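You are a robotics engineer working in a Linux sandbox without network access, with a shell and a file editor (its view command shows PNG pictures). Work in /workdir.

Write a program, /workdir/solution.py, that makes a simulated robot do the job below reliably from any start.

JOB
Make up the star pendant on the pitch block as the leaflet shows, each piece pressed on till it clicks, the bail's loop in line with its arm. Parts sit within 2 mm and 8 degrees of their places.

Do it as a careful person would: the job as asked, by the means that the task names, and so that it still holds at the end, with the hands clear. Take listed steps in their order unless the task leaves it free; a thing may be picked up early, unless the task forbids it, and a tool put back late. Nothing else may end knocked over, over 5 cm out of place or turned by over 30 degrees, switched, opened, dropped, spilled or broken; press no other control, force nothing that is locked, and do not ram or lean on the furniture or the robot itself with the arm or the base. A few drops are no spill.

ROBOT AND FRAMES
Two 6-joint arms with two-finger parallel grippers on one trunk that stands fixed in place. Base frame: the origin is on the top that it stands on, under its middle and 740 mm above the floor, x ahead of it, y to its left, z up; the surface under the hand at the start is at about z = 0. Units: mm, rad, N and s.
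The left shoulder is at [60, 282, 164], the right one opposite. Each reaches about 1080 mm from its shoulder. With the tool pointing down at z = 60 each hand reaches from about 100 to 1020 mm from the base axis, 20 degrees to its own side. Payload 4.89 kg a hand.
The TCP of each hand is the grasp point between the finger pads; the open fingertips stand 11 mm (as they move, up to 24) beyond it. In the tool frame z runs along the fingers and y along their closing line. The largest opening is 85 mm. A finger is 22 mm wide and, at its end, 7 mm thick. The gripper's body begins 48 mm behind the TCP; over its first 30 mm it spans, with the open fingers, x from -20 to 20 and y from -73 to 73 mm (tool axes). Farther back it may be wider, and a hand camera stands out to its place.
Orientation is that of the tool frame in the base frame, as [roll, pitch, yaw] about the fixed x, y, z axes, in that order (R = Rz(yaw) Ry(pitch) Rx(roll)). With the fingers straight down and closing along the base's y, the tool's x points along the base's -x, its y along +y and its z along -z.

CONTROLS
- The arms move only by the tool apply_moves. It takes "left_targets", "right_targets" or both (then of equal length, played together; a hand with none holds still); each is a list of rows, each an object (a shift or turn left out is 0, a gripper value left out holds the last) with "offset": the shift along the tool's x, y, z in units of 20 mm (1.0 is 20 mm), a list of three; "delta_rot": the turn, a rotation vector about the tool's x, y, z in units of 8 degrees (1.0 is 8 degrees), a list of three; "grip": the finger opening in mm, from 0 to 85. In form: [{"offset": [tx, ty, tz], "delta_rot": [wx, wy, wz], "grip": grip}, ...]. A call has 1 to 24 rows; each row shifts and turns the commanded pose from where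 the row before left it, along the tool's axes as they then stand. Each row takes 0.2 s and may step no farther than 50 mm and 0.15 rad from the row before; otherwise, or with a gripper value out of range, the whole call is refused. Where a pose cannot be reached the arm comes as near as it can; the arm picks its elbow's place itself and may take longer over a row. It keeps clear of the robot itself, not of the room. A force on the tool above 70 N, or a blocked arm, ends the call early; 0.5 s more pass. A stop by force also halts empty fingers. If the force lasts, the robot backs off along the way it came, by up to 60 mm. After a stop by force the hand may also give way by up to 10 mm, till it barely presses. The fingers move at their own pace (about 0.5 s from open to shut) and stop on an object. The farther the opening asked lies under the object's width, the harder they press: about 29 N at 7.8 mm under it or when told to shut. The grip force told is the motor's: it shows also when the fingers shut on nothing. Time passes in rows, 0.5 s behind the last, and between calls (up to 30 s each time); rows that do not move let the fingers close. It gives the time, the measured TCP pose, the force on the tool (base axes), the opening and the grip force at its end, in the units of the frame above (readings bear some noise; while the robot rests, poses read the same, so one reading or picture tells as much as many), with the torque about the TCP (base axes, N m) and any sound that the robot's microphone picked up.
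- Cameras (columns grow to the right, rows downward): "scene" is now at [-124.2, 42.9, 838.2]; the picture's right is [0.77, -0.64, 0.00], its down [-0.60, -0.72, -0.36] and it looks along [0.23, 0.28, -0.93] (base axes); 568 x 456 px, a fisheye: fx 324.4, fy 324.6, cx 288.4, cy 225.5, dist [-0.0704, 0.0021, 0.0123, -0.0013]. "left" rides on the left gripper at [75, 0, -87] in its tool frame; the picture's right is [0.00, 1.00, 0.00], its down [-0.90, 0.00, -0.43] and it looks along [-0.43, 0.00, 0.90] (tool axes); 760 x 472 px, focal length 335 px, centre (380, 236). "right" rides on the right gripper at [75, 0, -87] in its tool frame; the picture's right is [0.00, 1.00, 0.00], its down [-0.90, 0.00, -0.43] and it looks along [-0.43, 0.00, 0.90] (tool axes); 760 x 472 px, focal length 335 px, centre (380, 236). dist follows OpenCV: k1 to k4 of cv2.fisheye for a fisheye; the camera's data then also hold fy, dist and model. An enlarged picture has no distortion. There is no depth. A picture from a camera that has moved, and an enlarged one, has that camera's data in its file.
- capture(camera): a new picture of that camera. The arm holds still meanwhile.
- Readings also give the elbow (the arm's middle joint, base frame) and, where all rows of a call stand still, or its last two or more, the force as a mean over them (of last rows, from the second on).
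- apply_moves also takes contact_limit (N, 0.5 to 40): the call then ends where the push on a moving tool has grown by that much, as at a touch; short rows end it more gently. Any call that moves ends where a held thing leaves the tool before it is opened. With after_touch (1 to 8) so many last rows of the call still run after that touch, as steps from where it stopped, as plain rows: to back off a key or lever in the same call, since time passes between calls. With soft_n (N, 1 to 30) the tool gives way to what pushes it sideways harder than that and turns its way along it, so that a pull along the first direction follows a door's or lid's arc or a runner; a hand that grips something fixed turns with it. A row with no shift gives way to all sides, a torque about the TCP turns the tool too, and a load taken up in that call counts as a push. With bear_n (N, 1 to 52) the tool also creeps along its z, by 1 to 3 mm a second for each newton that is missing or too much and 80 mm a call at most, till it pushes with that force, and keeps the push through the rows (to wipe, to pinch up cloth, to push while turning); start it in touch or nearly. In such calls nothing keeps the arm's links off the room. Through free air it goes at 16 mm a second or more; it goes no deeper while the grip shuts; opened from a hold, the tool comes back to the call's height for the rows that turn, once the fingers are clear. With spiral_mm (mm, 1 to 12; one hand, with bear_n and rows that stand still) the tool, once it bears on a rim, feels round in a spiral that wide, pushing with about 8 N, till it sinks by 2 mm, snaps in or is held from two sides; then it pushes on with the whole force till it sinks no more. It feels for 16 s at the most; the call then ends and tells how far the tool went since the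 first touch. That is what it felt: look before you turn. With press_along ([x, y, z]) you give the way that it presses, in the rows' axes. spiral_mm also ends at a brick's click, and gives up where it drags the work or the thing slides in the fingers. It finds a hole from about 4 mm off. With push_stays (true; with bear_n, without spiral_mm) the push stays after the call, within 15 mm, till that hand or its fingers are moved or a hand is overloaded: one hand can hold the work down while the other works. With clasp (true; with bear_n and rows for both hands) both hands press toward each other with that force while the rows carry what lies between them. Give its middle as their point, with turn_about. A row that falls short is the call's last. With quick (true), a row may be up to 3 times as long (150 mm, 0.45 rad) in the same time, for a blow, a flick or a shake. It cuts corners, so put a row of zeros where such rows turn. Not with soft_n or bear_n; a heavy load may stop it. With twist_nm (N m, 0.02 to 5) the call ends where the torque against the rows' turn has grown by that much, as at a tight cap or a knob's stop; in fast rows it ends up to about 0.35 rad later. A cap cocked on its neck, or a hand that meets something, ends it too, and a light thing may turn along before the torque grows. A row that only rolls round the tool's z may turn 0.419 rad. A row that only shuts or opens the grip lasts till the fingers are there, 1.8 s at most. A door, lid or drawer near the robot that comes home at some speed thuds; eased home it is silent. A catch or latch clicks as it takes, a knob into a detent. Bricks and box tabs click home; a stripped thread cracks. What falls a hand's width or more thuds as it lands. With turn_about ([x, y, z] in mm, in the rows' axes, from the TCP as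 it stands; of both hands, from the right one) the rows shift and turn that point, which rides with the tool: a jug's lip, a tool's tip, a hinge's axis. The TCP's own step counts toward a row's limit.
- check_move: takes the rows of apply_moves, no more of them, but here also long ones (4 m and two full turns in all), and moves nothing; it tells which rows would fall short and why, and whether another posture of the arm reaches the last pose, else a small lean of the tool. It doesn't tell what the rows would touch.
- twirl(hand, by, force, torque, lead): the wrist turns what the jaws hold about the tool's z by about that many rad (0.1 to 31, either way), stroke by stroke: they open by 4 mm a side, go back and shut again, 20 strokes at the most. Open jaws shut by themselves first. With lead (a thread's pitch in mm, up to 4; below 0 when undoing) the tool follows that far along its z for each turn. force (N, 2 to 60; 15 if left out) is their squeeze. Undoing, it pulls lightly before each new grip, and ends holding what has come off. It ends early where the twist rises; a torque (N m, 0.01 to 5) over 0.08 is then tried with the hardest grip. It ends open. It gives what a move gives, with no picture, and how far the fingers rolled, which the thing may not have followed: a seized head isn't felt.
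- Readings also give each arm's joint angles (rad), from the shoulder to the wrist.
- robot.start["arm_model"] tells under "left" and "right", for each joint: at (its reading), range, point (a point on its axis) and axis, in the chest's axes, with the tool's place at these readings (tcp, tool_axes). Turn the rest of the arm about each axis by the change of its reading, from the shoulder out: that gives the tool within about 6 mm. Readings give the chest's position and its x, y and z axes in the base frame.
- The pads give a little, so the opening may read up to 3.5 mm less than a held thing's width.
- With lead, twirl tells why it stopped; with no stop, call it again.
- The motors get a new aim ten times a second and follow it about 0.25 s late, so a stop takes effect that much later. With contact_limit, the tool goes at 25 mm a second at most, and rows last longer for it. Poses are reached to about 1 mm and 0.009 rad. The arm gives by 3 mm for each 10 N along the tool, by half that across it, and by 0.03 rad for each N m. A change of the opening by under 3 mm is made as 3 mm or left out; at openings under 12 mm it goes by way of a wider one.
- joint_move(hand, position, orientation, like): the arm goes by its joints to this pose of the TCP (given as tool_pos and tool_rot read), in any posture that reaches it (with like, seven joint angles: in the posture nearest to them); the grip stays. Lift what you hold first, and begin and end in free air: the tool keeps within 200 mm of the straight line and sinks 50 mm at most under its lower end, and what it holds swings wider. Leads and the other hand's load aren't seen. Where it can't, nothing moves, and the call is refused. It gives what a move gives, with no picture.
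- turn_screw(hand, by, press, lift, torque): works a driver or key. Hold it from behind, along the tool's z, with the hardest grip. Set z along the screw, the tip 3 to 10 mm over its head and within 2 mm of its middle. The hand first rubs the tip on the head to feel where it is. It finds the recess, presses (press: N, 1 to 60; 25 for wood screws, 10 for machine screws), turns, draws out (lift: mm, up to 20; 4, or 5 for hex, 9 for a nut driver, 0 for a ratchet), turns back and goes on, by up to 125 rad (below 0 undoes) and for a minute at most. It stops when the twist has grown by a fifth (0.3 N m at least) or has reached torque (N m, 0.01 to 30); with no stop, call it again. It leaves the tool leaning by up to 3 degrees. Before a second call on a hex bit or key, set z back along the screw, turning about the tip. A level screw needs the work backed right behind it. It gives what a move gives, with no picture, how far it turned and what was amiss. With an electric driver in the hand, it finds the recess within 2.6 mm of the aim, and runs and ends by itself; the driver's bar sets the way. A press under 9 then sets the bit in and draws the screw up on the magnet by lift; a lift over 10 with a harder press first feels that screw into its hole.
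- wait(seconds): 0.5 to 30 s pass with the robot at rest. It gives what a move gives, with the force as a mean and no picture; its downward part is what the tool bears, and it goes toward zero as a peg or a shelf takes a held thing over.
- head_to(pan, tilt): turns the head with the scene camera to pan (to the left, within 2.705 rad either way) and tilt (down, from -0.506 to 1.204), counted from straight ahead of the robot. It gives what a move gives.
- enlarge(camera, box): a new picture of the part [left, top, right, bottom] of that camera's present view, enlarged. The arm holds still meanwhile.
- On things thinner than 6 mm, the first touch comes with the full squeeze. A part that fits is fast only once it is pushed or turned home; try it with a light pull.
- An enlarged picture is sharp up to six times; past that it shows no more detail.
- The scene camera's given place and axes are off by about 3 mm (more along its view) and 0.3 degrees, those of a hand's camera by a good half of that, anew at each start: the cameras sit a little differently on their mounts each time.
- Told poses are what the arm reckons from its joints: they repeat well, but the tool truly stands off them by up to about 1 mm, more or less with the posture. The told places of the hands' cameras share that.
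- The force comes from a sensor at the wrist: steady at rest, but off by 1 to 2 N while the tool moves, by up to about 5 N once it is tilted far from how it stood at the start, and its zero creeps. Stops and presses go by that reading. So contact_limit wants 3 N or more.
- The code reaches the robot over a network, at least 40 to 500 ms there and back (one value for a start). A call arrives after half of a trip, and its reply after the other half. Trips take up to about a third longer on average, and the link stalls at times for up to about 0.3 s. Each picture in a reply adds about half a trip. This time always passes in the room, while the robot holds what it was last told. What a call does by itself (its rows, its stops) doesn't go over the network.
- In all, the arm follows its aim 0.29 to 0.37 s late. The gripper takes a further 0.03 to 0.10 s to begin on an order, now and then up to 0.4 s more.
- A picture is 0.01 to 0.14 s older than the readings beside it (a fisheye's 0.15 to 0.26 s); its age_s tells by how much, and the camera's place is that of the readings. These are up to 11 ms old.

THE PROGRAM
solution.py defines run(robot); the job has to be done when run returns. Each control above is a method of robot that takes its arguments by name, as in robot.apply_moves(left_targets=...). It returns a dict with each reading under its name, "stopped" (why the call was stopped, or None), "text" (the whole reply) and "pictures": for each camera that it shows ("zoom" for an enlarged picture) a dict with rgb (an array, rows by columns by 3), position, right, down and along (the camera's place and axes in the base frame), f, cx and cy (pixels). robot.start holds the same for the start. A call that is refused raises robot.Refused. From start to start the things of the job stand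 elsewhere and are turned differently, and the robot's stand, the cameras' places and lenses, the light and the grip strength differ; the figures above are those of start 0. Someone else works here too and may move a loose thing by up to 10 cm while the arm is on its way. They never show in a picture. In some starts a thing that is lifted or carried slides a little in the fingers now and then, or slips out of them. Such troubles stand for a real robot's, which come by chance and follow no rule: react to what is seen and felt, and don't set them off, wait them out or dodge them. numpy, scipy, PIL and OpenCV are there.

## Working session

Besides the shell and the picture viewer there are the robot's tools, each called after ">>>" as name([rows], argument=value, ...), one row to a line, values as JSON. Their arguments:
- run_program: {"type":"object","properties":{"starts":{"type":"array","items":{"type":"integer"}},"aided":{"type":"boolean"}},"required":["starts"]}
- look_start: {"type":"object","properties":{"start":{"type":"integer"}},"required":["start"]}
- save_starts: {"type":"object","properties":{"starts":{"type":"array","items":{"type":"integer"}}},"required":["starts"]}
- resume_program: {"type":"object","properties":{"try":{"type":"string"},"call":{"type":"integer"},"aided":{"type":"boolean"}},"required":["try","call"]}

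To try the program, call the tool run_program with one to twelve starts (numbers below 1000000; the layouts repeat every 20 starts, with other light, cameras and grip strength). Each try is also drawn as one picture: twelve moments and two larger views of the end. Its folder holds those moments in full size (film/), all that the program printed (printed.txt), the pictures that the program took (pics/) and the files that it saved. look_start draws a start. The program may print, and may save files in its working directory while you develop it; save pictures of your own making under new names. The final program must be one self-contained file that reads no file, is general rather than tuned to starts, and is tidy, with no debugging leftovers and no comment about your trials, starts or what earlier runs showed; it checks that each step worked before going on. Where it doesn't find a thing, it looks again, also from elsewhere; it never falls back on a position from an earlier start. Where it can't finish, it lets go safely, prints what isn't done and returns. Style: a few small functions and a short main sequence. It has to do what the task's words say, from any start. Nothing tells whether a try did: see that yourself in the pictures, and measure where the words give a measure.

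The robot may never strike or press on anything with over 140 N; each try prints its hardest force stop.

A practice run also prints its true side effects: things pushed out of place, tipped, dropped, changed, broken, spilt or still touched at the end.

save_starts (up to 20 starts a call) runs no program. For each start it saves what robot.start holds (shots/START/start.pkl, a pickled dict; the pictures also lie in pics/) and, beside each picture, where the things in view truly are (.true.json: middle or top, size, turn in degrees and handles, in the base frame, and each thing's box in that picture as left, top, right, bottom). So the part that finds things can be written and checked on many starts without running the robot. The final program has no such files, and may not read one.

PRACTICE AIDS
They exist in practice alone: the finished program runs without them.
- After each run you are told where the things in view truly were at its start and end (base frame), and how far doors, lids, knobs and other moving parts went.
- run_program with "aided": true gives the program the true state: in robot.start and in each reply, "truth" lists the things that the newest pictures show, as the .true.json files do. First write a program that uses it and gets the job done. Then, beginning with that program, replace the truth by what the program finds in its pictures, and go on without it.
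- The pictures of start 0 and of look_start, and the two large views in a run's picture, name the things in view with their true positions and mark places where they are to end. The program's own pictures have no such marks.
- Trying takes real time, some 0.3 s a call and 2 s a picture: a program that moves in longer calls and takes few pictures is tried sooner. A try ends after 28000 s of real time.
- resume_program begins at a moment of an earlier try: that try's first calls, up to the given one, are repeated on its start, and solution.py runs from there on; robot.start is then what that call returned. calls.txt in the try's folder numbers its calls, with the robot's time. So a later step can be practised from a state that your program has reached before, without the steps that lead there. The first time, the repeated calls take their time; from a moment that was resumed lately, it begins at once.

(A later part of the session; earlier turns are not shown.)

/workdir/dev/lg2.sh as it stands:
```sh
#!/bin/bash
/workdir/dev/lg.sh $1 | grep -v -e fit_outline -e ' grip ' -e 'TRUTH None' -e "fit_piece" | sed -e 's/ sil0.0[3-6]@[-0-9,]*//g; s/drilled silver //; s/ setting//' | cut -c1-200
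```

>>> run_program(starts=[225,236,232,228,230,234,235,223,229,238,239,220], aided=true)

```text
start 225: the program ran to its end; ended at 1328 s after 1898 calls; force stops 0; side effects: none; picture: runs/025_start225/film.png
truly, at the start (base frame, mm): pitch block middle [199.0, 135.0, 12.0], turned -93.0 degrees; big silver star middle [208.0, 320.0, 17.0], turned -89.0 degrees; amethyst middle [158.0, -139.0, 15.0], turned -75.0 degrees; leaflet middle [433.0, 84.0, 133.0], turned -83.0 degrees; plate tray middle [209.0, 320.0, 7.0], turned -89.0 degrees
truly, at the end (base frame, mm): pitch block middle [199.0, 135.0, 12.0], turned -93.0 degrees; big silver star middle [200.0, 135.0, 26.0], turned -93.0 degrees; amethyst middle [201.0, 135.0, 32.0], turned -120.0 degrees; garnet setting middle [226.0, 134.0, 30.0], turned -147.0 degrees; garnet setting middle [25.0, -64.0, 6.0], turned -88.0 degrees; moonstone setting middle [194.0, 27.0, 5.0], turned -120.0 degrees; stone tray middle [203.0, -75.0, 7.0], turned -90.0 degrees; leaflet middle [433.0, 84.0, 133.0], turned -83.0 degrees
Trying again: the fingers did not get the garnet
Stopped: the garnet could not be fitted
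Not fitted: garnet, turquoise, turquoise, moonstone, ball, ball, ball, ball, bail
calls 1898 sim 1328s real 1343s

start 236: the program ran to its end; ended at 979 s after 669 calls; force stops 0; side effects: none; picture: runs/025_start236/film.png
truly, at the start (base frame, mm): pitch block middle [318.0, 146.0, 12.0], turned -97.0 degrees; big silver star middle [297.0, 337.0, 17.0], turned -89.0 degrees; leaflet middle [527.0, 108.0, 133.0], turned -88.0 degrees; stone tray middle [303.0, -75.0, 7.0], turned -90.0 degrees; plate tray middle [298.0, 337.0, 7.0], turned -89.0 degrees
truly, at the end (base frame, mm): pitch block middle [318.0, 146.0, 12.0], turned -97.0 degrees; big silver star middle [319.0, 145.0, 26.0], turned -97.0 degrees; turquoise setting middle [243.0, -158.0, 12.0], turned -128.0 degrees; drilled silver ball middle [283.0, -144.0, 10.0], turned 113.0 degrees; drilled silver ball middle [332.0, -129.0, 10.0], turned -160.0 degrees; drilled silver ball middle [259.0, -99.0, 10.0], turned -124.0 degrees; bail middle [221.0, 0.0, 3.0], turned 11.0 degrees; stone tray middle [303.0, -75.0, 7.0], turned -90.0 degrees; leaflet middle [527.0, 108.0, 133.0], turned -88.0 degrees
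Trying again: the fingers did not get the turquoise
Trying again: the fingers did not get the turquoise
Trying again: the fingers did not get the turquoise
Trying again: the fingers did not get the turquoise
Trying again: the fingers did not get the turquoise
Trying again: the fingers did not get the turquoise
Stopped: the turquoise could not be fitted
Not fitted: turquoise, moonstone, ball, ball, ball, ball, bail
calls 669 sim 980s real 882s

start 232: the program ran to its end; ended at 83 s after 53 calls; force stops 0; side effects: none; picture: runs/025_start232/film.png
truly, at the start (base frame, mm): pitch block middle [318.0, 154.0, 12.0], turned -92.0 degrees; big silver star middle [297.0, 355.0, 17.0], turned -111.0 degrees; amethyst middle [211.0, -204.0, 9.0], turned -79.0 degrees; drilled silver ball middle [392.0, -188.0, 4.0], turned -24.0 degrees; leaflet middle [546.0, 2.0, 133.0], turned -80.0 degrees; stone tray middle [311.0, -70.0, 7.0], turned -89.0 degrees; plate tray middle [298.0, 354.0, 7.0], turned -111.0 degrees
truly, at the end (base frame, mm): pitch block middle [255.0, 182.0, 12.0], turned -93.0 degrees; big silver star middle [297.0, 355.0, 17.0], turned -111.0 degrees; amethyst middle [211.0, -204.0, 9.0], turned -79.0 degrees; garnet setting middle [219.0, 18.0, 6.0], turned 109.0 degrees; garnet setting middle [220.0, -56.0, 6.0], turned -29.0 degrees; turquoise setting middle [282.0, -103.0, 12.0], turned 85.0 degrees; turquoise setting middle [351.0, -25.0, 12.0], turned 61.0 degrees; moonstone setting middle [312.0, -55.0, 11.0], turned -164.0 degrees; drilled silver ball middle [351.0, 12.0, 10.0], turned 106.0 degrees; drilled silver ball middle [248.0, -94.0, 10.0], turned 100.0 degrees; drilled silver ball middle [392.0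, -188.0, 4.0], turned -24.0 degrees; drilled silver ball middle [319.0, -148.0, 10.0], turned 127.0 degrees; bail middle [304.0, -31.0, 9.0], turned 91.0 degrees; plate tray middle [298.0, 354.0, 7.0], turned -111.0 degrees; stone tray middle [311.0, -70.0, 7.0], turned -89.0 degrees
Stopped: the recess could not be measured
Not fitted: amethyst, garnet, garnet, turquoise, turquoise, moonstone, ball, ball, ball, ball, bail
calls 53 sim 82s real 92s

start 228: the program ran to its end; ended at 1234 s after 780 calls; force stops 0; side effects: none; picture: runs/025_start228/film.png
truly, at the start (base frame, mm): pitch block middle [304.0, 142.0, 12.0], turned -101.0 degrees; big silver star middle [329.0, 326.0, 17.0], turned -94.0 degrees; turquoise setting middle [356.0, -1.0, 12.0], turned -167.0 degrees; drilled silver ball middle [429.0, -54.0, 4.0], turned -19.0 degrees; leaflet middle [546.0, 26.0, 133.0], turned -86.0 degrees; plate tray middle [330.0, 326.0, 7.0], turned -94.0 degrees; stone tray middle [303.0, -75.0, 7.0], turned -90.0 degrees
truly, at the end (base frame, mm): pitch block middle [305.0, 143.0, 12.0], turned -101.0 degrees; big silver star middle [305.0, 142.0, 26.0], turned -101.0 degrees; amethyst middle [306.0, 142.0, 32.0], turned 85.0 degrees; garnet setting middle [282.0, 147.0, 30.0], turned -26.0 degrees; garnet setting middle [331.0, 138.0, 30.0], turned 46.0 degrees; turquoise setting middle [311.0, 167.0, 30.0], turned 39.0 degrees; turquoise setting middle [302.0, 118.0, 30.0], turned -105.0 degrees; moonstone setting middle [266.0, 150.0, 30.0], turned 89.0 degrees; drilled silver ball middle [299.0, 102.0, 28.0], turned -135.0 degrees; drilled silver ball middle [347.0, 135.0, 28.0], turned -143.0 degrees; drilled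 silver ball middle [251.0, 153.0, 28.0], turned 129.0 degrees; drilled silver ball middle [314.0, 183.0, 28.0], turned 179.0 degrees; bail middle [361.0, 132.0, 34.0], turned -100.0 degrees; stone tray middle [303.0, -75.0, 7.0], turned -90.0 degrees; leaflet middle [546.0, 26.0, 133.0], turned -86.0 degrees
Trying again: the star is not where it was
Trying again: the fingers did not get the amethyst
The pendant is made up.
calls 780 sim 1233s real 1095s

start 230: the program ran to its end; ended at 1430 s after 909 calls; force stops 0; side effects: none; picture: runs/025_start230/film.png
truly, at the start (base frame, mm): pitch block middle [307.0, 138.0, 12.0], turned -81.0 degrees; big silver star middle [293.0, 342.0, 17.0], turned -106.0 degrees; amethyst middle [259.0, -92.0, 15.0], turned -60.0 degrees; leaflet middle [544.0, 82.0, 133.0], turned -98.0 degrees; plate tray middle [294.0, 342.0, 7.0], turned -106.0 degrees; stone tray middle [303.0, -75.0, 7.0], turned -90.0 degrees
truly, at the end (base frame, mm): pitch block middle [307.0, 139.0, 12.0], turned -81.0 degrees; big silver star middle [308.0, 139.0, 26.0], turned -81.0 degrees; amethyst middle [309.0, 139.0, 32.0], turned -98.0 degrees; garnet setting middle [284.0, 135.0, 30.0], turned 47.0 degrees; garnet setting middle [334.0, 143.0, 30.0], turned -112.0 degrees; turquoise setting middle [313.0, 114.0, 30.0], turned -23.0 degrees; turquoise setting middle [305.0, 164.0, 30.0], turned -28.0 degrees; moonstone setting middle [269.0, 133.0, 30.0], turned 121.0 degrees; drilled silver ball middle [350.0, 145.0, 28.0], turned 97.0 degrees; drilled silver ball middle [316.0, 98.0, 28.0], turned 142.0 degrees; drilled silver ball middle [303.0, 179.0, 28.0], turned -56.0 degrees; drilled silver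 ball middle [254.0, 130.0, 28.0], turned -102.0 degrees; bail middle [364.0, 148.0, 34.0], turned -81.0 degrees; stone tray middle [303.0, -75.0, 7.0], turned -90.0 degrees
Trying again: the fingers did not get the moonstone
The pendant is made up.
calls 909 sim 1430s real 1235s

start 234: the program ran to its end; ended at 1081 s after 756 calls; force stops 0; side effects: none; picture: runs/025_start234/film.png
truly, at the start (base frame, mm): pitch block middle [313.0, 94.0, 12.0], turned 77.0 degrees; big silver star middle [307.0, 303.0, 17.0], turned -83.0 degrees; amethyst middle [263.0, -165.0, 15.0], turned -90.0 degrees; drilled silver ball middle [386.0, -45.0, 4.0], turned 1.0 degrees; leaflet middle [532.0, 55.0, 133.0], turned -90.0 degrees; stone tray middle [303.0, -125.0, 7.0], turned -90.0 degrees; plate tray middle [308.0, 304.0, 7.0], turned -83.0 degrees
truly, at the end (base frame, mm): pitch block middle [313.0, 93.0, 12.0], turned 77.0 degrees; big silver star middle [312.0, 93.0, 26.0], turned 77.0 degrees; amethyst middle [311.0, 94.0, 32.0], turned -113.0 degrees; garnet setting middle [287.0, 99.0, 30.0], turned 55.0 degrees; garnet setting middle [335.0, 88.0, 30.0], turned 38.0 degrees; turquoise setting middle [305.0, 69.0, 30.0], turned 146.0 degrees; turquoise setting middle [317.0, 118.0, 30.0], turned -17.0 degrees; moonstone setting middle [351.0, 84.0, 30.0], turned -34.0 degrees; drilled silver ball middle [271.0, 103.0, 28.0], turned 13.0 degrees; drilled silver ball middle [302.0, 54.0, 28.0], turned -102.0 degrees; drilled silver ball middle [320.0, 134.0, 28.0], turned 164.0 degrees; drilled silver ball middle [365.0, 81.0, 28.0], turned 98.0 degrees; bail middle [257.0, 106.0, 34.0], turned 76.0 degrees; stone tray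 middle [303.0, -125.0, 7.0], turned -90.0 degrees
Trying again: the fingers did not get the moonstone
Trying again: the fingers did not get the bail
The pendant is made up.
calls 756 sim 1081s real 1054s

start 235: the program ran to its end; ended at 2502 s after 2688 calls; force stops 0; side effects: none; picture: runs/025_start235/film.png
truly, at the start (base frame, mm): pitch block middle [312.0, 140.0, 12.0], turned -86.0 degrees; big silver star middle [293.0, 342.0, 17.0], turned -101.0 degrees; amethyst middle [263.0, -115.0, 15.0], turned -90.0 degrees; leaflet middle [545.0, 159.0, 133.0], turned -100.0 degrees; plate tray middle [294.0, 342.0, 7.0], turned -101.0 degrees
truly, at the end (base frame, mm): pitch block middle [305.0, 153.0, 12.0], turned -90.0 degrees; big silver star middle [306.0, 153.0, 26.0], turned -90.0 degrees; amethyst middle [307.0, 153.0, 32.0], turned -139.0 degrees; turquoise setting middle [307.0, 128.0, 30.0], turned -129.0 degrees; drilled silver ball middle [380.0, 73.0, 34.0], turned -100.0 degrees; drilled silver ball middle [398.0, 152.0, 30.0], turned -44.0 degrees; bail middle [376.0, 190.0, 35.0], turned -166.0 degrees; stone tray middle [387.0, 154.0, 29.0], turned -102.0 degrees; leaflet middle [562.0, 157.0, 133.0], turned -103.0 degrees
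Trying again: stopped in row 6 (right hand): the held thing left the tool; the commanded pose is now the measured one
Trying again: the fingers met something above the ball
Trying again: the fingers met something above the ball
 and hand.follow([aim]):
                  ~~~~~~~~~~~^^^^^^^
  File "solution.py", line 189, in follow
    stopped = self.play(self.rows(poses) + [{}], **options)
  File "solution.py", line 182, in play
    reply = self.robot.apply_moves(**{self.side + "_targets": rows[first:first + 24]}, **options)
  File "solution.py", line 1234, in call
    if G['t'] > G.get('cap', 2500): raise RuntimeError('time cap')
                                    ^^^^^^^^^^^^^^^^^^^^^^^^^^^^^^
RuntimeError: time cap

calls 2688 sim 2502s real 2565s

start 223: the program ran to its end; ended at 950 s after 657 calls; force stops 0; side effects: none; picture: runs/025_start223/film.png
truly, at the start (base frame, mm): pitch block middle [298.0, 38.0, 12.0], turned -95.0 degrees; big silver star middle [307.0, 196.0, 17.0], turned -90.0 degrees; leaflet middle [538.0, 89.0, 133.0], turned -81.0 degrees; plate tray middle [308.0, 196.0, 7.0], turned -90.0 degrees
truly, at the end (base frame, mm): pitch block middle [299.0, 38.0, 12.0], turned -96.0 degrees; big silver star middle [299.0, 38.0, 26.0], turned -95.0 degrees; amethyst middle [300.0, 38.0, 32.0], turned -68.0 degrees; garnet setting middle [325.0, 35.0, 30.0], turned 62.0 degrees; garnet setting middle [275.0, 40.0, 30.0], turned 63.0 degrees; turquoise setting middle [303.0, 62.0, 30.0], turned 56.0 degrees; turquoise setting middle [298.0, 13.0, 30.0], turned -175.0 degrees; moonstone setting middle [259.0, 41.0, 30.0], turned 141.0 degrees; drilled silver ball middle [304.0, 78.0, 28.0], turned -28.0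 degrees; drilled silver ball middle [341.0, 34.0, 28.0], turned -161.0 degrees; drilled silver ball middle [296.0, -3.0, 28.0], turned 152.0 degrees; drilled silver ball middle [245.0, 43.0, 28.0], turned 106.0 degrees; bail middle [356.0, 32.0, 34.0], turned -95.0 degrees; stone tray middle [303.0, -175.0, 7.0], turned -90.0 degrees
Trying again: the fingers did not get the ball
The pendant is made up.
calls 657 sim 950s real 975s

start 229: the program ran to its end; ended at 1546 s after 888 calls; force stops 0; side effects: none; picture: runs/025_start229/film.png
truly, at the start (base frame, mm): pitch block middle [303.0, 151.0, 12.0], turned -93.0 degrees; big silver star middle [298.0, 344.0, 17.0], turned -113.0 degrees; drilled silver ball middle [387.0, -17.0, 4.0], turned -117.0 degrees; drilled silver ball middle [375.0, -180.0, 4.0], turned -76.0 degrees; leaflet middle [534.0, 56.0, 133.0], turned -94.0 degrees; stone tray middle [303.0, -75.0, 7.0], turned -90.0 degrees; plate tray middle [298.0, 344.0, 7.0], turned -113.0 degrees
truly, at the end (base frame, mm): pitch block middle [303.0, 151.0, 12.0], turned -93.0 degrees; big silver star middle [304.0, 151.0, 26.0], turned -93.0 degrees; amethyst middle [305.0, 151.0, 32.0], turned -19.0 degrees; garnet setting middle [330.0, 150.0, 30.0], turned -161.0 degrees; garnet setting middle [280.0, 152.0, 30.0], turned -137.0 degrees; turquoise setting middle [304.0, 126.0, 30.0], turned 104.0 degrees; turquoise setting middle [306.0, 176.0, 30.0], turned -94.0 degrees; moonstone setting middle [264.0, 153.0, 30.0], turned 106.0 degrees; drilled silver ball middle [303.0, 110.0, 28.0], turned -25.0 degrees; drilled silver ball middle [249.0, 154.0, 28.0], turned 63.0 degrees; drilled silver ball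 middle [307.0, 192.0, 28.0], turned 66.0 degrees; drilled silver ball middle [346.0, 149.0, 28.0], turned -130.0 degrees; bail middle [361.0, 149.0, 34.0], turned -93.0 degrees; stone tray middle [303.0, -75.0, 7.0], turned -90.0 degrees
The pendant is made up.
calls 888 sim 1545s real 1328s

start 238: the program ran to its end; ended at 2070 s after 1172 calls; force stops 0; side effects: none; picture: runs/025_start238/film.png
truly, at the start (base frame, mm): pitch block middle [305.0, 152.0, 12.0], turned -89.0 degrees; big silver star middle [299.0, 311.0, 17.0], turned -88.0 degrees; turquoise setting middle [399.0, -78.0, 6.0], turned 5.0 degrees; leaflet middle [543.0, 65.0, 133.0], turned -98.0 degrees; plate tray middle [300.0, 311.0, 7.0], turned -88.0 degrees; stone tray middle [303.0, -75.0, 7.0], turned -90.0 degrees
truly, at the end (base frame, mm): pitch block middle [306.0, 153.0, 12.0], turned -89.0 degrees; big silver star middle [306.0, 152.0, 26.0], turned -89.0 degrees; amethyst middle [307.0, 152.0, 32.0], turned -127.0 degrees; garnet setting middle [282.0, 152.0, 30.0], turned 165.0 degrees; garnet setting middle [332.0, 153.0, 30.0], turned -127.0 degrees; turquoise setting middle [308.0, 127.0, 30.0], turned 120.0 degrees; turquoise setting middle [307.0, 177.0, 30.0], turned 98.0 degrees; moonstone setting middle [266.0, 152.0, 30.0], turned 135.0 degrees; drilled silver ball middle [307.0, 193.0, 28.0], turned -27.0 degrees; drilled silver ball middle [348.0, 153.0, 28.0], turned -67.0 degrees; drilled silver ball middle [251.0, 152.0, 28.0], turned 93.0 degrees; drilled silver ball middle [308.0, 111.0, 28.0], turned -122.0 degrees; bail middle [363.0, 153.0, 34.0], turned -89.0 degrees; stone tray middle [303.0, -78.0, 7.0], turned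 -91.0 degrees
Trying again: the fingers did not get the turquoise
Trying again: the fingers met something above the moonstone
Trying again: the fingers met something above the ball
Trying again: the fingers did not get the bail
Trying again: the fingers did not get the bail
Trying again: the fingers did not get the bail
The pendant is made up.
calls 1172 sim 2070s real 1672s

start 239: the program ran to its end; ended at 1922 s after 1590 calls; force stops 0; side effects: none; picture: runs/025_start239/film.png
truly, at the start (base frame, mm): pitch block middle [278.0, 95.0, 12.0], turned -90.0 degrees; big silver star middle [269.0, 275.0, 17.0], turned -82.0 degrees; leaflet middle [488.0, 35.0, 133.0], turned -95.0 degrees; plate tray middle [270.0, 276.0, 7.0], turned -82.0 degrees
truly, at the end (base frame, mm): pitch block middle [278.0, 95.0, 12.0], turned -90.0 degrees; big silver star middle [279.0, 95.0, 26.0], turned -89.0 degrees; amethyst middle [280.0, 95.0, 32.0], turned -63.0 degrees; garnet setting middle [305.0, 95.0, 30.0], turned -39.0 degrees; garnet setting middle [255.0, 95.0, 30.0], turned 142.0 degrees; turquoise setting middle [280.0, 70.0, 30.0], turned -51.0 degrees; turquoise setting middle [279.0, 120.0, 30.0], turned -108.0 degrees; moonstone setting middle [239.0, 95.0, 30.0], turned -67.0 degrees; drilled silver ball middle [279.0, 136.0, 28.0], turned -22.0 degrees; drilled silver ball middle [280.0, 54.0, 28.0], turned -24.0 degrees; drilled silver ball middle [224.0, 94.0, 28.0], turned 69.0 degrees; drilled silver ball middle [321.0, 95.0, 28.0], turned 30.0 degrees; bail middle [335.0, 95.0, 34.0], turned -89.0 degrees; stone tray middle [253.0, -125.0, 7.0], turned -90.0 degrees; leaflet middle [488.0, 35.0, 133.0],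 turned -95.0 degrees
Trying again: the fingers did not get the turquoise
Trying again: stopped in row 15 (right hand): the held thing left the tool; the commanded pose is now the measured one
Trying again: the fingers did not get the moonstone
Trying again: stopped in row 8 (right hand): the held thing left the tool; the commanded pose is now the measured one
Trying again: the fingers did not get the ball
Trying again: the fingers did not get the ball
Trying again: the fingers did not get the ball
Trying again: the fingers did not get the ball
The pendant is made up.
calls 1590 sim 1922s real 1734s

start 220: the program ran to its end; ended at 1062 s after 732 calls; force stops 0; side effects: none; picture: runs/025_start220/film.png
truly, at the start (base frame, mm): pitch block middle [312.0, 141.0, 12.0], turned -87.0 degrees; big silver star middle [303.0, 343.0, 17.0], turned -91.0 degrees; drilled silver ball middle [384.0, -114.0, 4.0], turned 116.0 degrees; drilled silver ball middle [385.0, -72.0, 4.0], turned -29.0 degrees; leaflet middle [535.0, 170.0, 133.0], turned -89.0 degrees; plate tray middle [304.0, 343.0, 7.0], turned -91.0 degrees; stone tray middle [303.0, -75.0, 7.0], turned -90.0 degrees
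truly, at the end (base frame, mm): pitch block middle [312.0, 142.0, 12.0], turned -87.0 degrees; big silver star middle [313.0, 142.0, 26.0], turned -87.0 degrees; amethyst middle [314.0, 142.0, 32.0], turned 46.0 degrees; garnet setting middle [289.0, 141.0, 30.0], turned 25.0 degrees; garnet setting middle [339.0, 143.0, 30.0], turned 77.0 degrees; turquoise setting middle [315.0, 117.0, 30.0], turned 16.0 degrees; turquoise setting middle [313.0, 167.0, 30.0], turned -48.0 degrees; moonstone setting middle [273.0, 140.0, 30.0], turned 140.0 degrees; drilled silver ball middle [258.0, 139.0, 28.0], turned -136.0 degrees; drilled silver ball middle [312.0, 183.0, 28.0], turned -155.0 degrees; drilled silver ball middle [316.0, 101.0, 28.0], turned -111.0 degrees; drilled silver ball middle [355.0, 144.0, 28.0], turned -62.0 degrees; bail middle [369.0, 145.0, 34.0], turned -86.0 degrees; stone tray middle [303.0, -75.0, 7.0], turned -90.0 degrees; leaflet middle [535.0, 170.0, 133.0], turned -89.0 degrees
Trying again: the fingers did not get the ball
The pendant is made up.
calls 732 sim 1062s real 1023s
```

```bash
cd /workdir/dev; cat lg.sh; ./lg.sh 025_start232 | cut -c1-220 | head -80
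```

```text
#!/bin/bash
# lg.sh run [from-regex] : compact log
sed -e 's/; the commanded pose.*heard/ heard/; s/; the commanded pose.*//; s/stopped in row //; s/ (right hand)//; s/ (left hand)//; s/the force on the tool changed by as much as was asked/TOUCH/; s/it sank and bears again, or is held from two sides/SANK/; s/| stopped.*//; s/contact_limit/cl/; s/  */ /g' /workdir/runs/$1/log.txt | grep -v -e '^ look v'
 search_outline -> ([317.99 156.59 23.7 -93. ], 0.85)
 search_outline -> ([ 297.29 356.41 14.3 -111. ], 0.93)
 search_outline -> ([310.26 -68.37 6. -90. ], 0.84)
 search_outline -> ([453.53 -14.36 0. 10. ], 0.83)
 fit_outline -> ([319.55 153.42 23.7 -92.57], 1.00)
 fit_outline -> ([319.54 153.43 23.7 87.43], 0.71)
 fit_outline -> ([320.32 151.3 23.7 -92. ], 0.05)
 fit_outline -> ([320.52 151.48 23.7 -91.84], 0.07)
 fit_outline -> ([319.93 150.99 23.7 -92.46], 0.05)
 fit_outline -> ([320.42 151.23 23.7 -91.78], 0.02)
 fit_outline -> ([320.4 151.57 23.7 -91.95], 0.06)
 fit_outline -> ([320.43 151.45 23.7 -91.96], 0.05)
 fit_outline -> ([320.41 151.3 23.7 -91.87], 0.07)
#30 t50 search_block left
 search_outline -> ([ 282.54 340.63 23.7 -108. ], 0.54)
 fit_outline -> ([ 285.77 344.49 23.7 -104.39], 0.14)
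 fit_outline -> ([285.5 343.92 23.7 75.73], 0.13)
#36 t60 search_block left
 search_outline -> ([ 294.4 349.2 23.7 -108. ], 0.68)
 fit_outline -> ([ 295.65 354.02 23.7 -108.29], 0.35)
 fit_outline -> ([295.21 352.93 23.7 69.97], 0.41)
#42 t67 search_block left
 search_outline -> ([ 291.88 348.45 23.7 -108. ], 0.66)
 fit_outline -> ([ 295.82 353.49 23.7 -109.22], 0.35)
 fit_outline -> ([295.09 353.28 23.7 69.95], 0.41)
#48 t74 search_block left
 search_outline -> ([ 295.51 347.99 23.7 -108. ], 0.68)
Stopped: the recess could not be measured
Not fitted: amethyst, garnet, garnet, turquoise, turquoise, moonstone, ball, ball, ball, ball, bail
calls 53 sim 82s real 92s
```

```bash
cd /workdir/dev && ./lg2.sh 025_start236 | sed -n '/turquoise (-25/,$p' | head -150
```

```text
=== #320 t448 turquoise (-25, 0)
#324 scan [302.4 -74.25 6. ] tur0.67@242,-156 sil0.34@316,108 sil0.30@331,-128 sil0.29@281,-142 sil0.28@333,-31 sil0.28@259,-97 sil0.27@315,99 sil0.13@254,25 sil0.10@217,-3 sil0.08@224,4 sil0.07@312,8
#337 identify turquoise [ 241.72 -155.99 6. ] -> (turquoise, [ 243.02 -155.99 6. ], 0, 0) TRUTH ('turquoise', [243.0, -156.0, 12.0], -130.0, 0)
 choose -> None
 choose -> ([ 243.02 -155.99 10. ], 52.42, 10, [-6. 0. 28.97], 12.00)
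#338 t468 pick (turquoise, [ 243.02 -155.99 6. ], 0, 0) ([ 243.02 -155.99 10. ], 52.42, 10, [-6. 0. 28.97], 12.00)
 #343 r {'cl': 3.5} pos [242.8, -156.2, 40.2] F [-0.3, -0.4, 0.9] w 15.7 
 #345 r pos [242.7, -155.8, 68.7] F [-0.1, 0.4, -0.3] w 0.0 3: the held thing left the tool 
Trying again: the fingers did not get the turquoise
#350 scan [302.01 -74.46 6. ] tur0.66@242,-157 sil0.33@316,108 sil0.30@332,-129 sil0.29@333,-31 sil0.28@282,-143 sil0.27@259,-97 sil0.27@315,98 sil0.12@254,25 sil0.11@312,83 sil0.10@217,-4 sil0.09@224
#363 identify turquoise [ 241.74 -156.53 6. ] -> (turquoise, [ 242.94 -156.23 6. ], 0, 0) TRUTH ('turquoise', [243.0, -156.0, 12.0], -130.0, 0)
 choose -> None
 choose -> ([ 242.94 -156.23 10. ], 44.98, 20, [-6. 0. 29.81], 12.00)
#364 t503 pick (turquoise, [ 242.94 -156.23 6. ], 0, 0) ([ 242.94 -156.23 10. ], 44.98, 20, [-6. 0. 29.81], 12.00)
 #369 r {'cl': 3.5} pos [246.2, -153.3, 39.5] F [0.3, -0.5, 1.7] w 16.0 
 #371 r pos [246.2, -154.1, 68.0] F [-0.3, -0.2, 1.4] w 0.0 3: the held thing left the tool 
Trying again: the fingers did not get the turquoise
#376 scan [302.25 -75.16 6. ] tur0.66@242,-157 sil0.35@316,108 sil0.30@331,-129 sil0.29@281,-142 sil0.28@333,-31 sil0.27@259,-98 sil0.13@255,25 sil0.13@312,83 sil0.10@217,-3 sil0.07@224,4
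#389 identify turquoise [ 242.03 -156.84 6. ] -> (turquoise, [ 242.68 -157.09 6. ], 0, 0) TRUTH ('turquoise', [243.0, -157.0, 12.0], -129.0, 0)
 choose -> None
 choose -> None
#389 t537 nudge (turquoise, [ 242.68 -157.09 6. ], 0, 0)
 #394 r {'cl': 4} pos [240.2, -162.8, 47.0] F [-0.2, -0.1, -0.1] w 0.0 
 #395 r {'cl': 3.5} pos [240.5, -162.7, 41.7] F [0.3, -0.4, 1.3] w 0.0 16: TOUCH 
 #396 r {'cl': 10} pos [245.3, -141.4, 41.7] F [-0.7, -1.0, -0.8] w 0.0 
#401 scan [302.14 -74.75 6. ] tur0.67@242,-157 sil0.35@316,108 sil0.32@331,-129 sil0.29@333,-31 sil0.29@282,-142 sil0.26@259,-97 sil0.12@255,25 sil0.11@312,83 sil0.10@217,-3
#414 identify turquoise [ 242.14 -156.82 6. ] -> (turquoise, [ 242.89 -156.97 6. ], 0, 0) TRUTH ('turquoise', [243.0, -157.0, 12.0], -129.0, 0)
 choose -> None
 choose -> None
#414 t581 nudge (turquoise, [ 242.89 -156.97 6. ], 0, 0)
 #419 r {'cl': 4} pos [240.1, -162.6, 48.2] F [0.2, -0.6, -0.2] w 0.0 
 #420 r {'cl': 3.5} pos [241.3, -162.8, 41.8] F [0.2, -1.0, 0.7] w 0.0 19: TOUCH 
 #421 r {'cl': 10} pos [247.3, -142.2, 41.6] F [0.5, -1.3, -0.3] w 0.0 
#426 scan [302.33 -74.5 6. ] tur0.66@242,-157 sil0.34@316,108 sil0.30@332,-129 sil0.29@333,-32 sil0.29@282,-143 sil0.27@259,-98 sil0.13@255,25 sil0.10@217,-3 sil0.09@224,4 sil0.07@311,83
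#439 identify turquoise [ 242.32 -157.12 6. ] -> (turquoise, [ 242.72 -157.07 6. ], 0, 0) TRUTH ('turquoise', [243.0, -157.0, 12.0], -129.0, 0)
 choose -> None
 choose -> None
#439 t625 nudge (turquoise, [ 242.72 -157.07 6. ], 0, 0)
 #444 r {'cl': 4} pos [239.3, -162.2, 48.0] F [0.2, -0.2, 0.0] w 0.0 
 #445 r {'cl': 3.5} pos [239.4, -162.3, 41.7] F [0.4, -0.1, 1.0] w 0.0 19: TOUCH 
 #446 r {'cl': 10} pos [248.6, -141.5, 41.6] F [0.2, -0.5, -0.7] w 0.0 
#451 scan [302.44 -74.78 6. ] tur0.66@242,-157 sil0.36@316,108 sil0.29@332,-128 sil0.28@333,-31 sil0.27@259,-97 sil0.27@282,-142 sil0.13@254,25 sil0.13@312,83 sil0.10@217,-3
#464 identify turquoise [ 241.93 -156.82 6. ] -> (turquoise, [ 243.18 -157.22 6. ], 0, 0) TRUTH ('turquoise', [243.0, -157.0, 12.0], -127.0, 0)
 choose -> None
 choose -> ([ 243.18 -157.22 10. ], 52.49, 20, [-6. 0. 29.81], 12.00)
#465 t671 pick (turquoise, [ 243.18 -157.22 6. ], 0, 0) ([ 243.18 -157.22 10. ], 52.49, 20, [-6. 0. 29.81], 12.00)
 #470 r {'cl': 3.5} pos [245.6, -154.0, 40.5] F [-0.5, -0.9, 1.5] w 16.0 
 #472 r pos [245.2, -153.9, 67.1] F [-1.1, -1.0, 1.0] w 0.0 3: the held thing left the tool 
Trying again: the fingers did not get the turquoise
#477 scan [302.13 -74.39 6. ] tur0.66@242,-157 sil0.35@316,108 sil0.30@332,-129 sil0.29@333,-31 sil0.29@282,-142 sil0.28@259,-97 sil0.27@315,98 sil0.12@255,25 sil0.10@217,-3 sil0.10@312,83
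#490 identify turquoise [ 241.88 -157.33 6. ] -> (turquoise, [ 243.43 -157.58 6. ], 0, 0) TRUTH ('turquoise', [243.0, -158.0, 12.0], -127.0, 0)
 choose -> None
 choose -> ([ 243.43 -157.58 10. ], 52.43, 20, [-6. 0. 29.81], 12.00)
#491 t706 pick (turquoise, [ 243.43 -157.58 6. ], 0, 0) ([ 243.43 -157.58 10. ], 52.43, 20, [-6. 0. 29.81], 12.00)
 #496 r {'cl': 3.5} pos [246.4, -154.4, 39.4] F [0.2, -0.3, 1.2] w 16.0 
 #498 r pos [245.7, -154.4, 67.3] F [-0.6, 0.1, 0.7] w 0.0 3: the held thing left the tool 
Trying again: the fingers did not get the turquoise
#503 scan [302.33 -74.62 6. ] tur0.66@242,-158 sil0.35@316,108 sil0.30@332,-128 sil0.30@282,-142 sil0.29@333,-31 sil0.28@315,99 sil0.26@259,-98 sil0.13@255,25 sil0.11@312,83 sil0.10@217,-3 sil0.08@224
#515 identify turquoise [ 242.33 -158.16 6. ] -> (turquoise, [ 243.53 -158.41 6. ], 0, 0) TRUTH ('turquoise', [244.0, -158.0, 12.0], -125.0, 0)
 choose -> None
 choose -> None
#515 t737 nudge (turquoise, [ 243.53 -158.41 6. ], 0, 0)
 #519 r {'cl': 4} pos [241.6, -164.5, 48.9] F [0.0, -0.5, -0.9] w 0.0 
 #520 r {'cl': 3.5} pos [241.5, -164.4, 41.5] F [0.3, -0.1, 1.6] w 0.0 
 #521 r {'cl': 10} pos [246.5, -143.5, 41.6] F [-0.3, -1.2, -0.7] w 0.0 
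#526 scan [302.29 -74.44 6. ] tur0.67@242,-158 sil0.31@315,109 sil0.29@332,-32 sil0.29@331,-129 sil0.29@282,-143 sil0.28@258,-98 sil0.25@314,98 sil0.13@254,25 sil0.10@217,-3 sil0.10@311,82 sil0.08@224
#538 identify turquoise [ 241.92 -158.16 6. ] -> (turquoise, [ 243.27 -158.16 6. ], 0, 0) TRUTH ('turquoise', [244.0, -158.0, 12.0], -125.0, 0)
 choose -> None
 choose -> ([ 243.27 -158.16 10. ], 52.43, 20, [-6. 0. 29.81], 12.00)
#539 t774 pick (turquoise, [ 243.27 -158.16 6. ], 0, 0) ([ 243.27 -158.16 10. ], 52.43, 20, [-6. 0. 29.81], 12.00)
 #544 r {'cl': 3.5} pos [246.6, -155.2, 39.8] F [-0.4, -0.1, 1.5] w 16.0 
 #546 r pos [247.0, -154.6, 68.5] F [0.3, -0.6, 0.5] w 0.0 3: the held thing left the tool 
Trying again: the fingers did not get the turquoise
#551 scan [301.87 -74.84 6. ] tur0.66@243,-158 sil0.36@316,108 sil0.30@333,-129 sil0.28@334,-32 sil0.27@260,-98 sil0.27@283,-143 sil0.12@255,25 sil0.12@313,83 sil0.10@218,-4 sil0.08@225,4
#564 identify turquoise [ 243.21 -158.47 6. ] -> (turquoise, [ 243.71 -158.47 6. ], 0, 0) TRUTH ('turquoise', [244.0, -158.0, 12.0], -126.0, 0)
 choose -> None
 choose -> None
#564 t807 nudge (turquoise, [ 243.71 -158.47 6. ], 0, 0)
 #569 r {'cl': 4} pos [242.0, -164.4, 47.6] F [0.0, -1.0, -0.2] w 0.0 
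 #570 r {'cl': 3.5} pos [242.3, -164.3, 41.6] F [-0.3, -0.4, -0.3] w 0.0 15: TOUCH 
 #571 r {'cl': 10} pos [247.6, -142.7, 41.8] F [0.7, -0.5, -0.3] w 0.0 
#576 scan [303. -75.09 6. ] tur0.67@242,-158 sil0.36@316,108 sil0.29@332,-129 sil0.29@282,-143 sil0.29@333,-32 sil0.27@259,-98 sil0.12@254,25 sil0.11@312,83 sil0.10@217,-3
#589 identify turquoise [ 242.25 -158.26 6. ] -> (turquoise, [ 243.7 -158.51 6. ], 0, 0) TRUTH ('turquoise', [244.0, -158.0, 12.0], -126.0, 0)
 choose -> None
 choose -> ([ 243.7 -158.51 10. ], 52.55, 20, [-6. 0. 29.81], 12.00)
#590 t852 pick (turquoise, [ 243.7 -158.51 6. ], 0, 0) ([ 243.7 -158.51 10. ], 52.55, 20, [-6. 0. 29.81], 12.00)
 #595 r {'cl': 3.5} pos [245.6, -155.0, 40.8] F [-0.7, -0.7, 2.1] w 16.0 
 #597 r pos [244.9, -155.1, 66.7] F [-0.7, -1.0, 0.8] w 0.0 3: the held thing left the tool 
Trying again: the fingers did not get the turquoise
#602 scan [302.3 -74.99 6. ] tur0.67@241,-158 sil0.37@315,108 sil0.31@332,-129 sil0.30@333,-32 sil0.28@282,-143 sil0.27@259,-98 sil0.14@255,25 sil0.14@311,83 sil0.10@217,-4 sil0.08@224,4
#614 identify turquoise [ 241.31 -158.48 6. ] -> (turquoise, [ 242.46 -158.18 6. ], 0, 0) TRUTH ('turquoise', [243.0, -158.0, 12.0], -128.0, 0)
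 choose -> None
 choose -> None
#614 t884 nudge (turquoise, [ 242.46 -158.18 6. ], 0, 0)
 #618 r {'cl': 4} pos [240.4, -164.0, 48.5] F [-0.2, 0.3, -0.4] w 0.0 
 #619 r {'cl': 3.5} pos [240.5, -163.9, 41.4] F [-0.4, -0.8, 0.5] w 0.0 19: TOUCH 
 #620 r {'cl': 10} pos [245.3, -143.4, 41.8] F [0.6, -1.4, -0.1] w 0.0 
#625 scan [302.43 -75.2 6. ] tur0.67@242,-159 sil0.37@316,107 sil0.30@332,-129 sil0.29@333,-32 sil0.29@282,-143 sil0.28@259,-99 sil0.13@312,83 sil0.13@255,24 sil0.10@217,-4 sil0.08@224,4
#637 identify turquoise [ 241.54 -158.71 6. ] -> (turquoise, [ 242.24 -158.16 6. ], 0, 0) TRUTH ('turquoise', [243.0, -158.0, 12.0], -128.0, 0)
 choose -> None
 choose -> None
#637 t921 nudge (turquoise, [ 242.24 -158.16 6. ], 0, 0)
 #641 r {'cl': 4} pos [239.1, -163.5, 48.7] F [0.0, -0.6, -0.4] w 0.0 
 #642 r {'cl': 3.5} pos [239.1, -163.4, 41.6] F [0.3, -0.3, 0.3] w 0.0 20: TOUCH 
 #643 r {'cl': 10} pos [247.9, -143.6, 41.8] F [0.3, -1.0, -0.8] w 0.0 
#648 scan [302.58 -75.5 6. ] tur0.67@241,-158 sil0.36@316,108 sil0.30@332,-129 sil0.28@283,-143 sil0.28@333,-31 sil0.25@259,-98 sil0.13@255,25 sil0.12@312,83 sil0.10@217,-3 sil0.08@225,4
#660 identify turquoise [ 241.34 -157.96 6. ] -> (turquoise, [ 242.34 -158.21 6. ], 0, 0) TRUTH ('turquoise', [243.0, -158.0, 12.0], -128.0, 0)
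 choose -> None
 choose -> None
#660 t958 nudge (turquoise, [ 242.34 -158.21 6. ], 0, 0)
 #664 r {'cl': 4} pos [239.2, -163.7, 48.5] F [-0.2, -0.3, -0.4] w 0.0 
 #665 r {'cl': 3.5} pos [239.2, -163.5, 41.6] F [0.8, 0.4, 0.1] w 0.0 19: TOUCH 
 #666 r {'cl': 10} pos [247.9, -143.4, 41.8] F [-0.1, -0.8, -0.5] w 0.0 
Stopped: the turquoise could not be fitted
Not fitted: turquoise, moonstone, ball, ball, ball, ball, bail
calls 669 sim 980s real 882s
```

```bash
cd /workdir/dev && cat w3.py lib.py; python w3.py 025_start236:337 025_start236:414
```

```text
from lib import *
ims=[]
for pat in sys.argv[1:]:
    run,n=pat.split(':')
    d=ld(f'/workdir/runs/{run}/id{int(n):04d}.pk'); d['dir']=f'/workdir/runs/{run}'
    vs=vws(d)
    row=[label(crop(v,d['point']+UP*5,24,330),pat) for v in vs]
    ims+=row+[row[0]*0]*(3-len(row))
wr('w.png',tile(ims,3 if len(sys.argv)<5 else 6))
import glob, pickle, sys
src=''.join(open(f).read() for f in sorted(glob.glob('/workdir/dev/src/[a-y]_*.py')))
exec(compile(src,'src','exec'))
np.set_printoptions(precision=2, suppress=True, linewidth=200)
def ld(f): return pickle.load(open(f,'rb'))
def lv(f):
    v=View.__new__(View); v.__dict__.update(ld(f)); v.rgb=v.rgb.astype(np.float32); return v
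def wr(name,im,s=1):
    im=np.nan_to_num(im)
    if im.ndim==2: im=np.dstack([im]*3)
    im=np.clip(im,0,255).astype(np.uint8)[:,:,::-1]
    if s!=1: im=cv2.resize(im,None,fx=s,fy=s,interpolation=cv2.INTER_CUBIC if s>1 else cv2.INTER_AREA)
    cv2.imwrite('/workdir/pics/'+name,im)
def tile(ims,cols):
    ims=[np.dstack([i]*3) if i.ndim==2 else i for i in ims]
    h=max(i.shape[0] for i in ims); w=max(i.shape[1] for i in ims); cols=min(cols,len(ims))
    W=np.zeros((h*((len(ims)+cols-1)//cols),w*cols,3),np.float32)
    for k,i in enumerate(ims): W[(k//cols)*h:(k//cols)*h+i.shape[0],(k%cols)*w:(k%cols)*w+i.shape[1]]=np.nan_to_num(i)
    return W
def rundir(k): return glob.glob(f'/workdir/runs/00[456]_start{k}')[0]
def alltruth(k):
    out=[]
    for f in ('topz','top','midz','mid'):
        for t in ld(f'{rundir(k)}/{f}.pkl')['truth']:
            if not any(o['name']==t['name'] and np.linalg.norm(np.subtract(o['centre'],t['centre']))<3 for o in out): out.append(t)
    return out
class H0: mount=np.zeros(6)
def oldview(k,name):
    d=ld(f'{rundir(k)}/{name}.pkl'); return View(list(d['pictures'].values())[0],np.zeros(6))
KIND={'amethyst':'amethyst','garnet setting':'garnet','turquoise setting':'turquoise','moonstone setting':'moonstone','drilled silver ball':'ball','bail':'bail'}
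def cases(ks=(1,3,7,12,13,16,18,9)):
    for k in ks:
        I=ld(f'/workdir/runs/014_start{k}/info.pk')
        for i,(t,y) in enumerate(I['info']):
            yield k,i,t,[lv(f'/workdir/runs/014_start{k}/p{i}_{j}.pk') for j in range(len(y))]

import os
def ids(pattern):
    for f in sorted(glob.glob(f'/workdir/runs/{pattern}/id*.pk')):
        d=ld(f); d['dir']=os.path.dirname(f); d['name']=d['dir'].split('/')[-1].replace('_start','_')+':'+f[-7:-3]
        t=d['truth']; d['kind']=KIND.get(t['name']) if t else None
        yield d
def vws(d): return [lv(f"{d['dir']}/v{n:04d}.pk") for n in d['views']]
def crop(v,p,r=14,n=190):
    c=v.project(np.asarray(p,float)); s=v.f*r/np.linalg.norm(v.origin-p)
    im=cv2.getRectSubPix(v.rgb,(int(2*s),int(2*s)),(float(c[0]),float(c[1])))
    return cv2.resize(im,(n,n),interpolation=cv2.INTER_AREA)[::-1,::-1].copy()
def label(im,s): cv2.putText(im,s,(2,11),0,.4,(255,255,0),1); return im
```

View /workdir/pics/w.png

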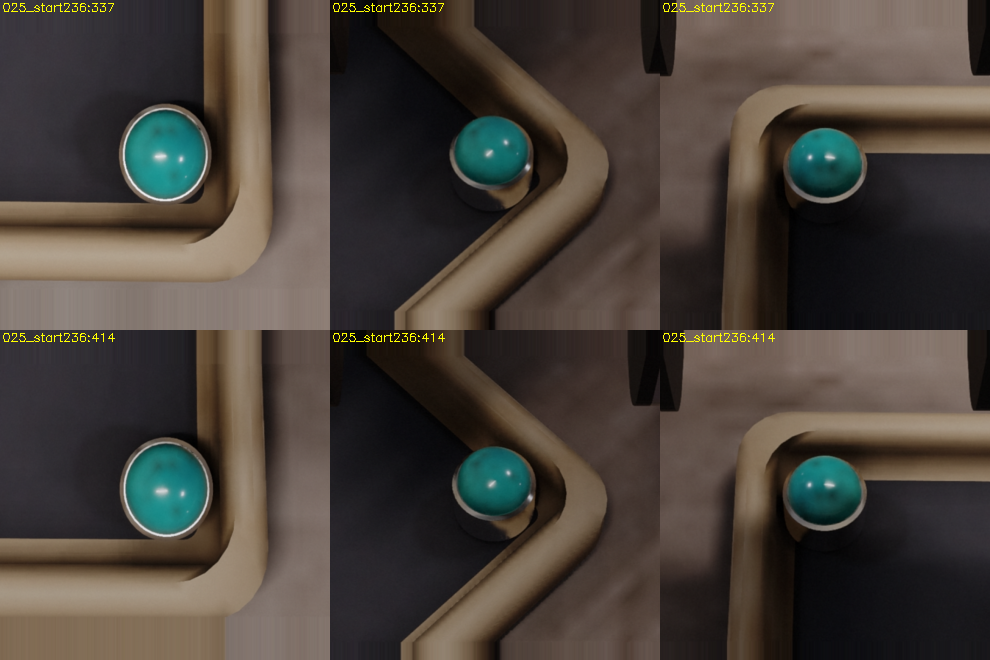

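```bash
cd /workdir/dev && grep -c nudge /workdir/runs/02[0-5]*/log.txt /workdir/runs/01[5-9]*/log.txt 2>/dev/null | grep -v ':0'; ./lg.sh 025_start236 | sed -n '/^#338/,/^#350/p' | cut -c1-200; grep -n "look v" /workdir/runs/025_start232/log.txt | tr '\n' ' '
```

```text
/workdir/runs/021_start213/log.txt:1
/workdir/runs/021_start217/log.txt:2
/workdir/runs/025_start225/log.txt:13
/workdir/runs/025_start236/log.txt:8
/workdir/runs/015_start1/log.txt:6
/workdir/runs/018_start200/log.txt:3
/workdir/runs/018_start213/log.txt:9
#338 t468 pick (turquoise, [ 243.02 -155.99 6. ], 0, 0) ([ 243.02 -155.99 10. ], 52.42, 10, [-6. 0. 28.97], 12.00)
 #339 r grip 16 pos [248.6, -156.0, 85.8] F [-0.4, -0.6, 0.6] w 15.7 
 #343 r {'cl': 3.5} pos [242.8, -156.2, 40.2] F [-0.3, -0.4, 0.9] w 15.7 
 #344 r grip 0 pos [243.7, -155.6, 41.8] F [-0.4, -1.0, 6.7] w 0.0 
 #345 r pos [242.7, -155.8, 68.7] F [-0.1, 0.4, -0.3] w 0.0 3: the held thing left the tool 
Trying again: the fingers did not get the turquoise
 #347 r grip 30 pos [242.2, -155.7, 98.5] F [-0.2, -0.5, 0.5] w 30.1 
 fit_outline -> ([302.25 -75.16 6. -90.02], 0.99)
#350 scan [302.01 -74.46 6. ] tur0.66@242,-157 sil0.33@316,108 sil0.30@332,-129 sil0.29@333,-31 sil0.28@282,-143 sil0.27@259,-97 sil0.27@315,98 sil0.12@254,25 sil0.11@312,83 sil0.10@217,-4 sil0.09@224
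1:  look v0005 x1.0 6:  look v0011 x1.8 9:  look v0015 x1.3 10:  look v0018 x1.3 11:  look v0021 x1.3 12:  look v0024 x1.8 13:  look v0027 x1.3 14:  look v0030 x1.3 23:  look v0033 x1.0 25:  look v0036 x1.8 29:  look v0039 x1.0 31:  look v0042 x1.8 35:  look v0045 x1.0 37:  look v0048 x1.8 41:  look v0051 x1.0 
```

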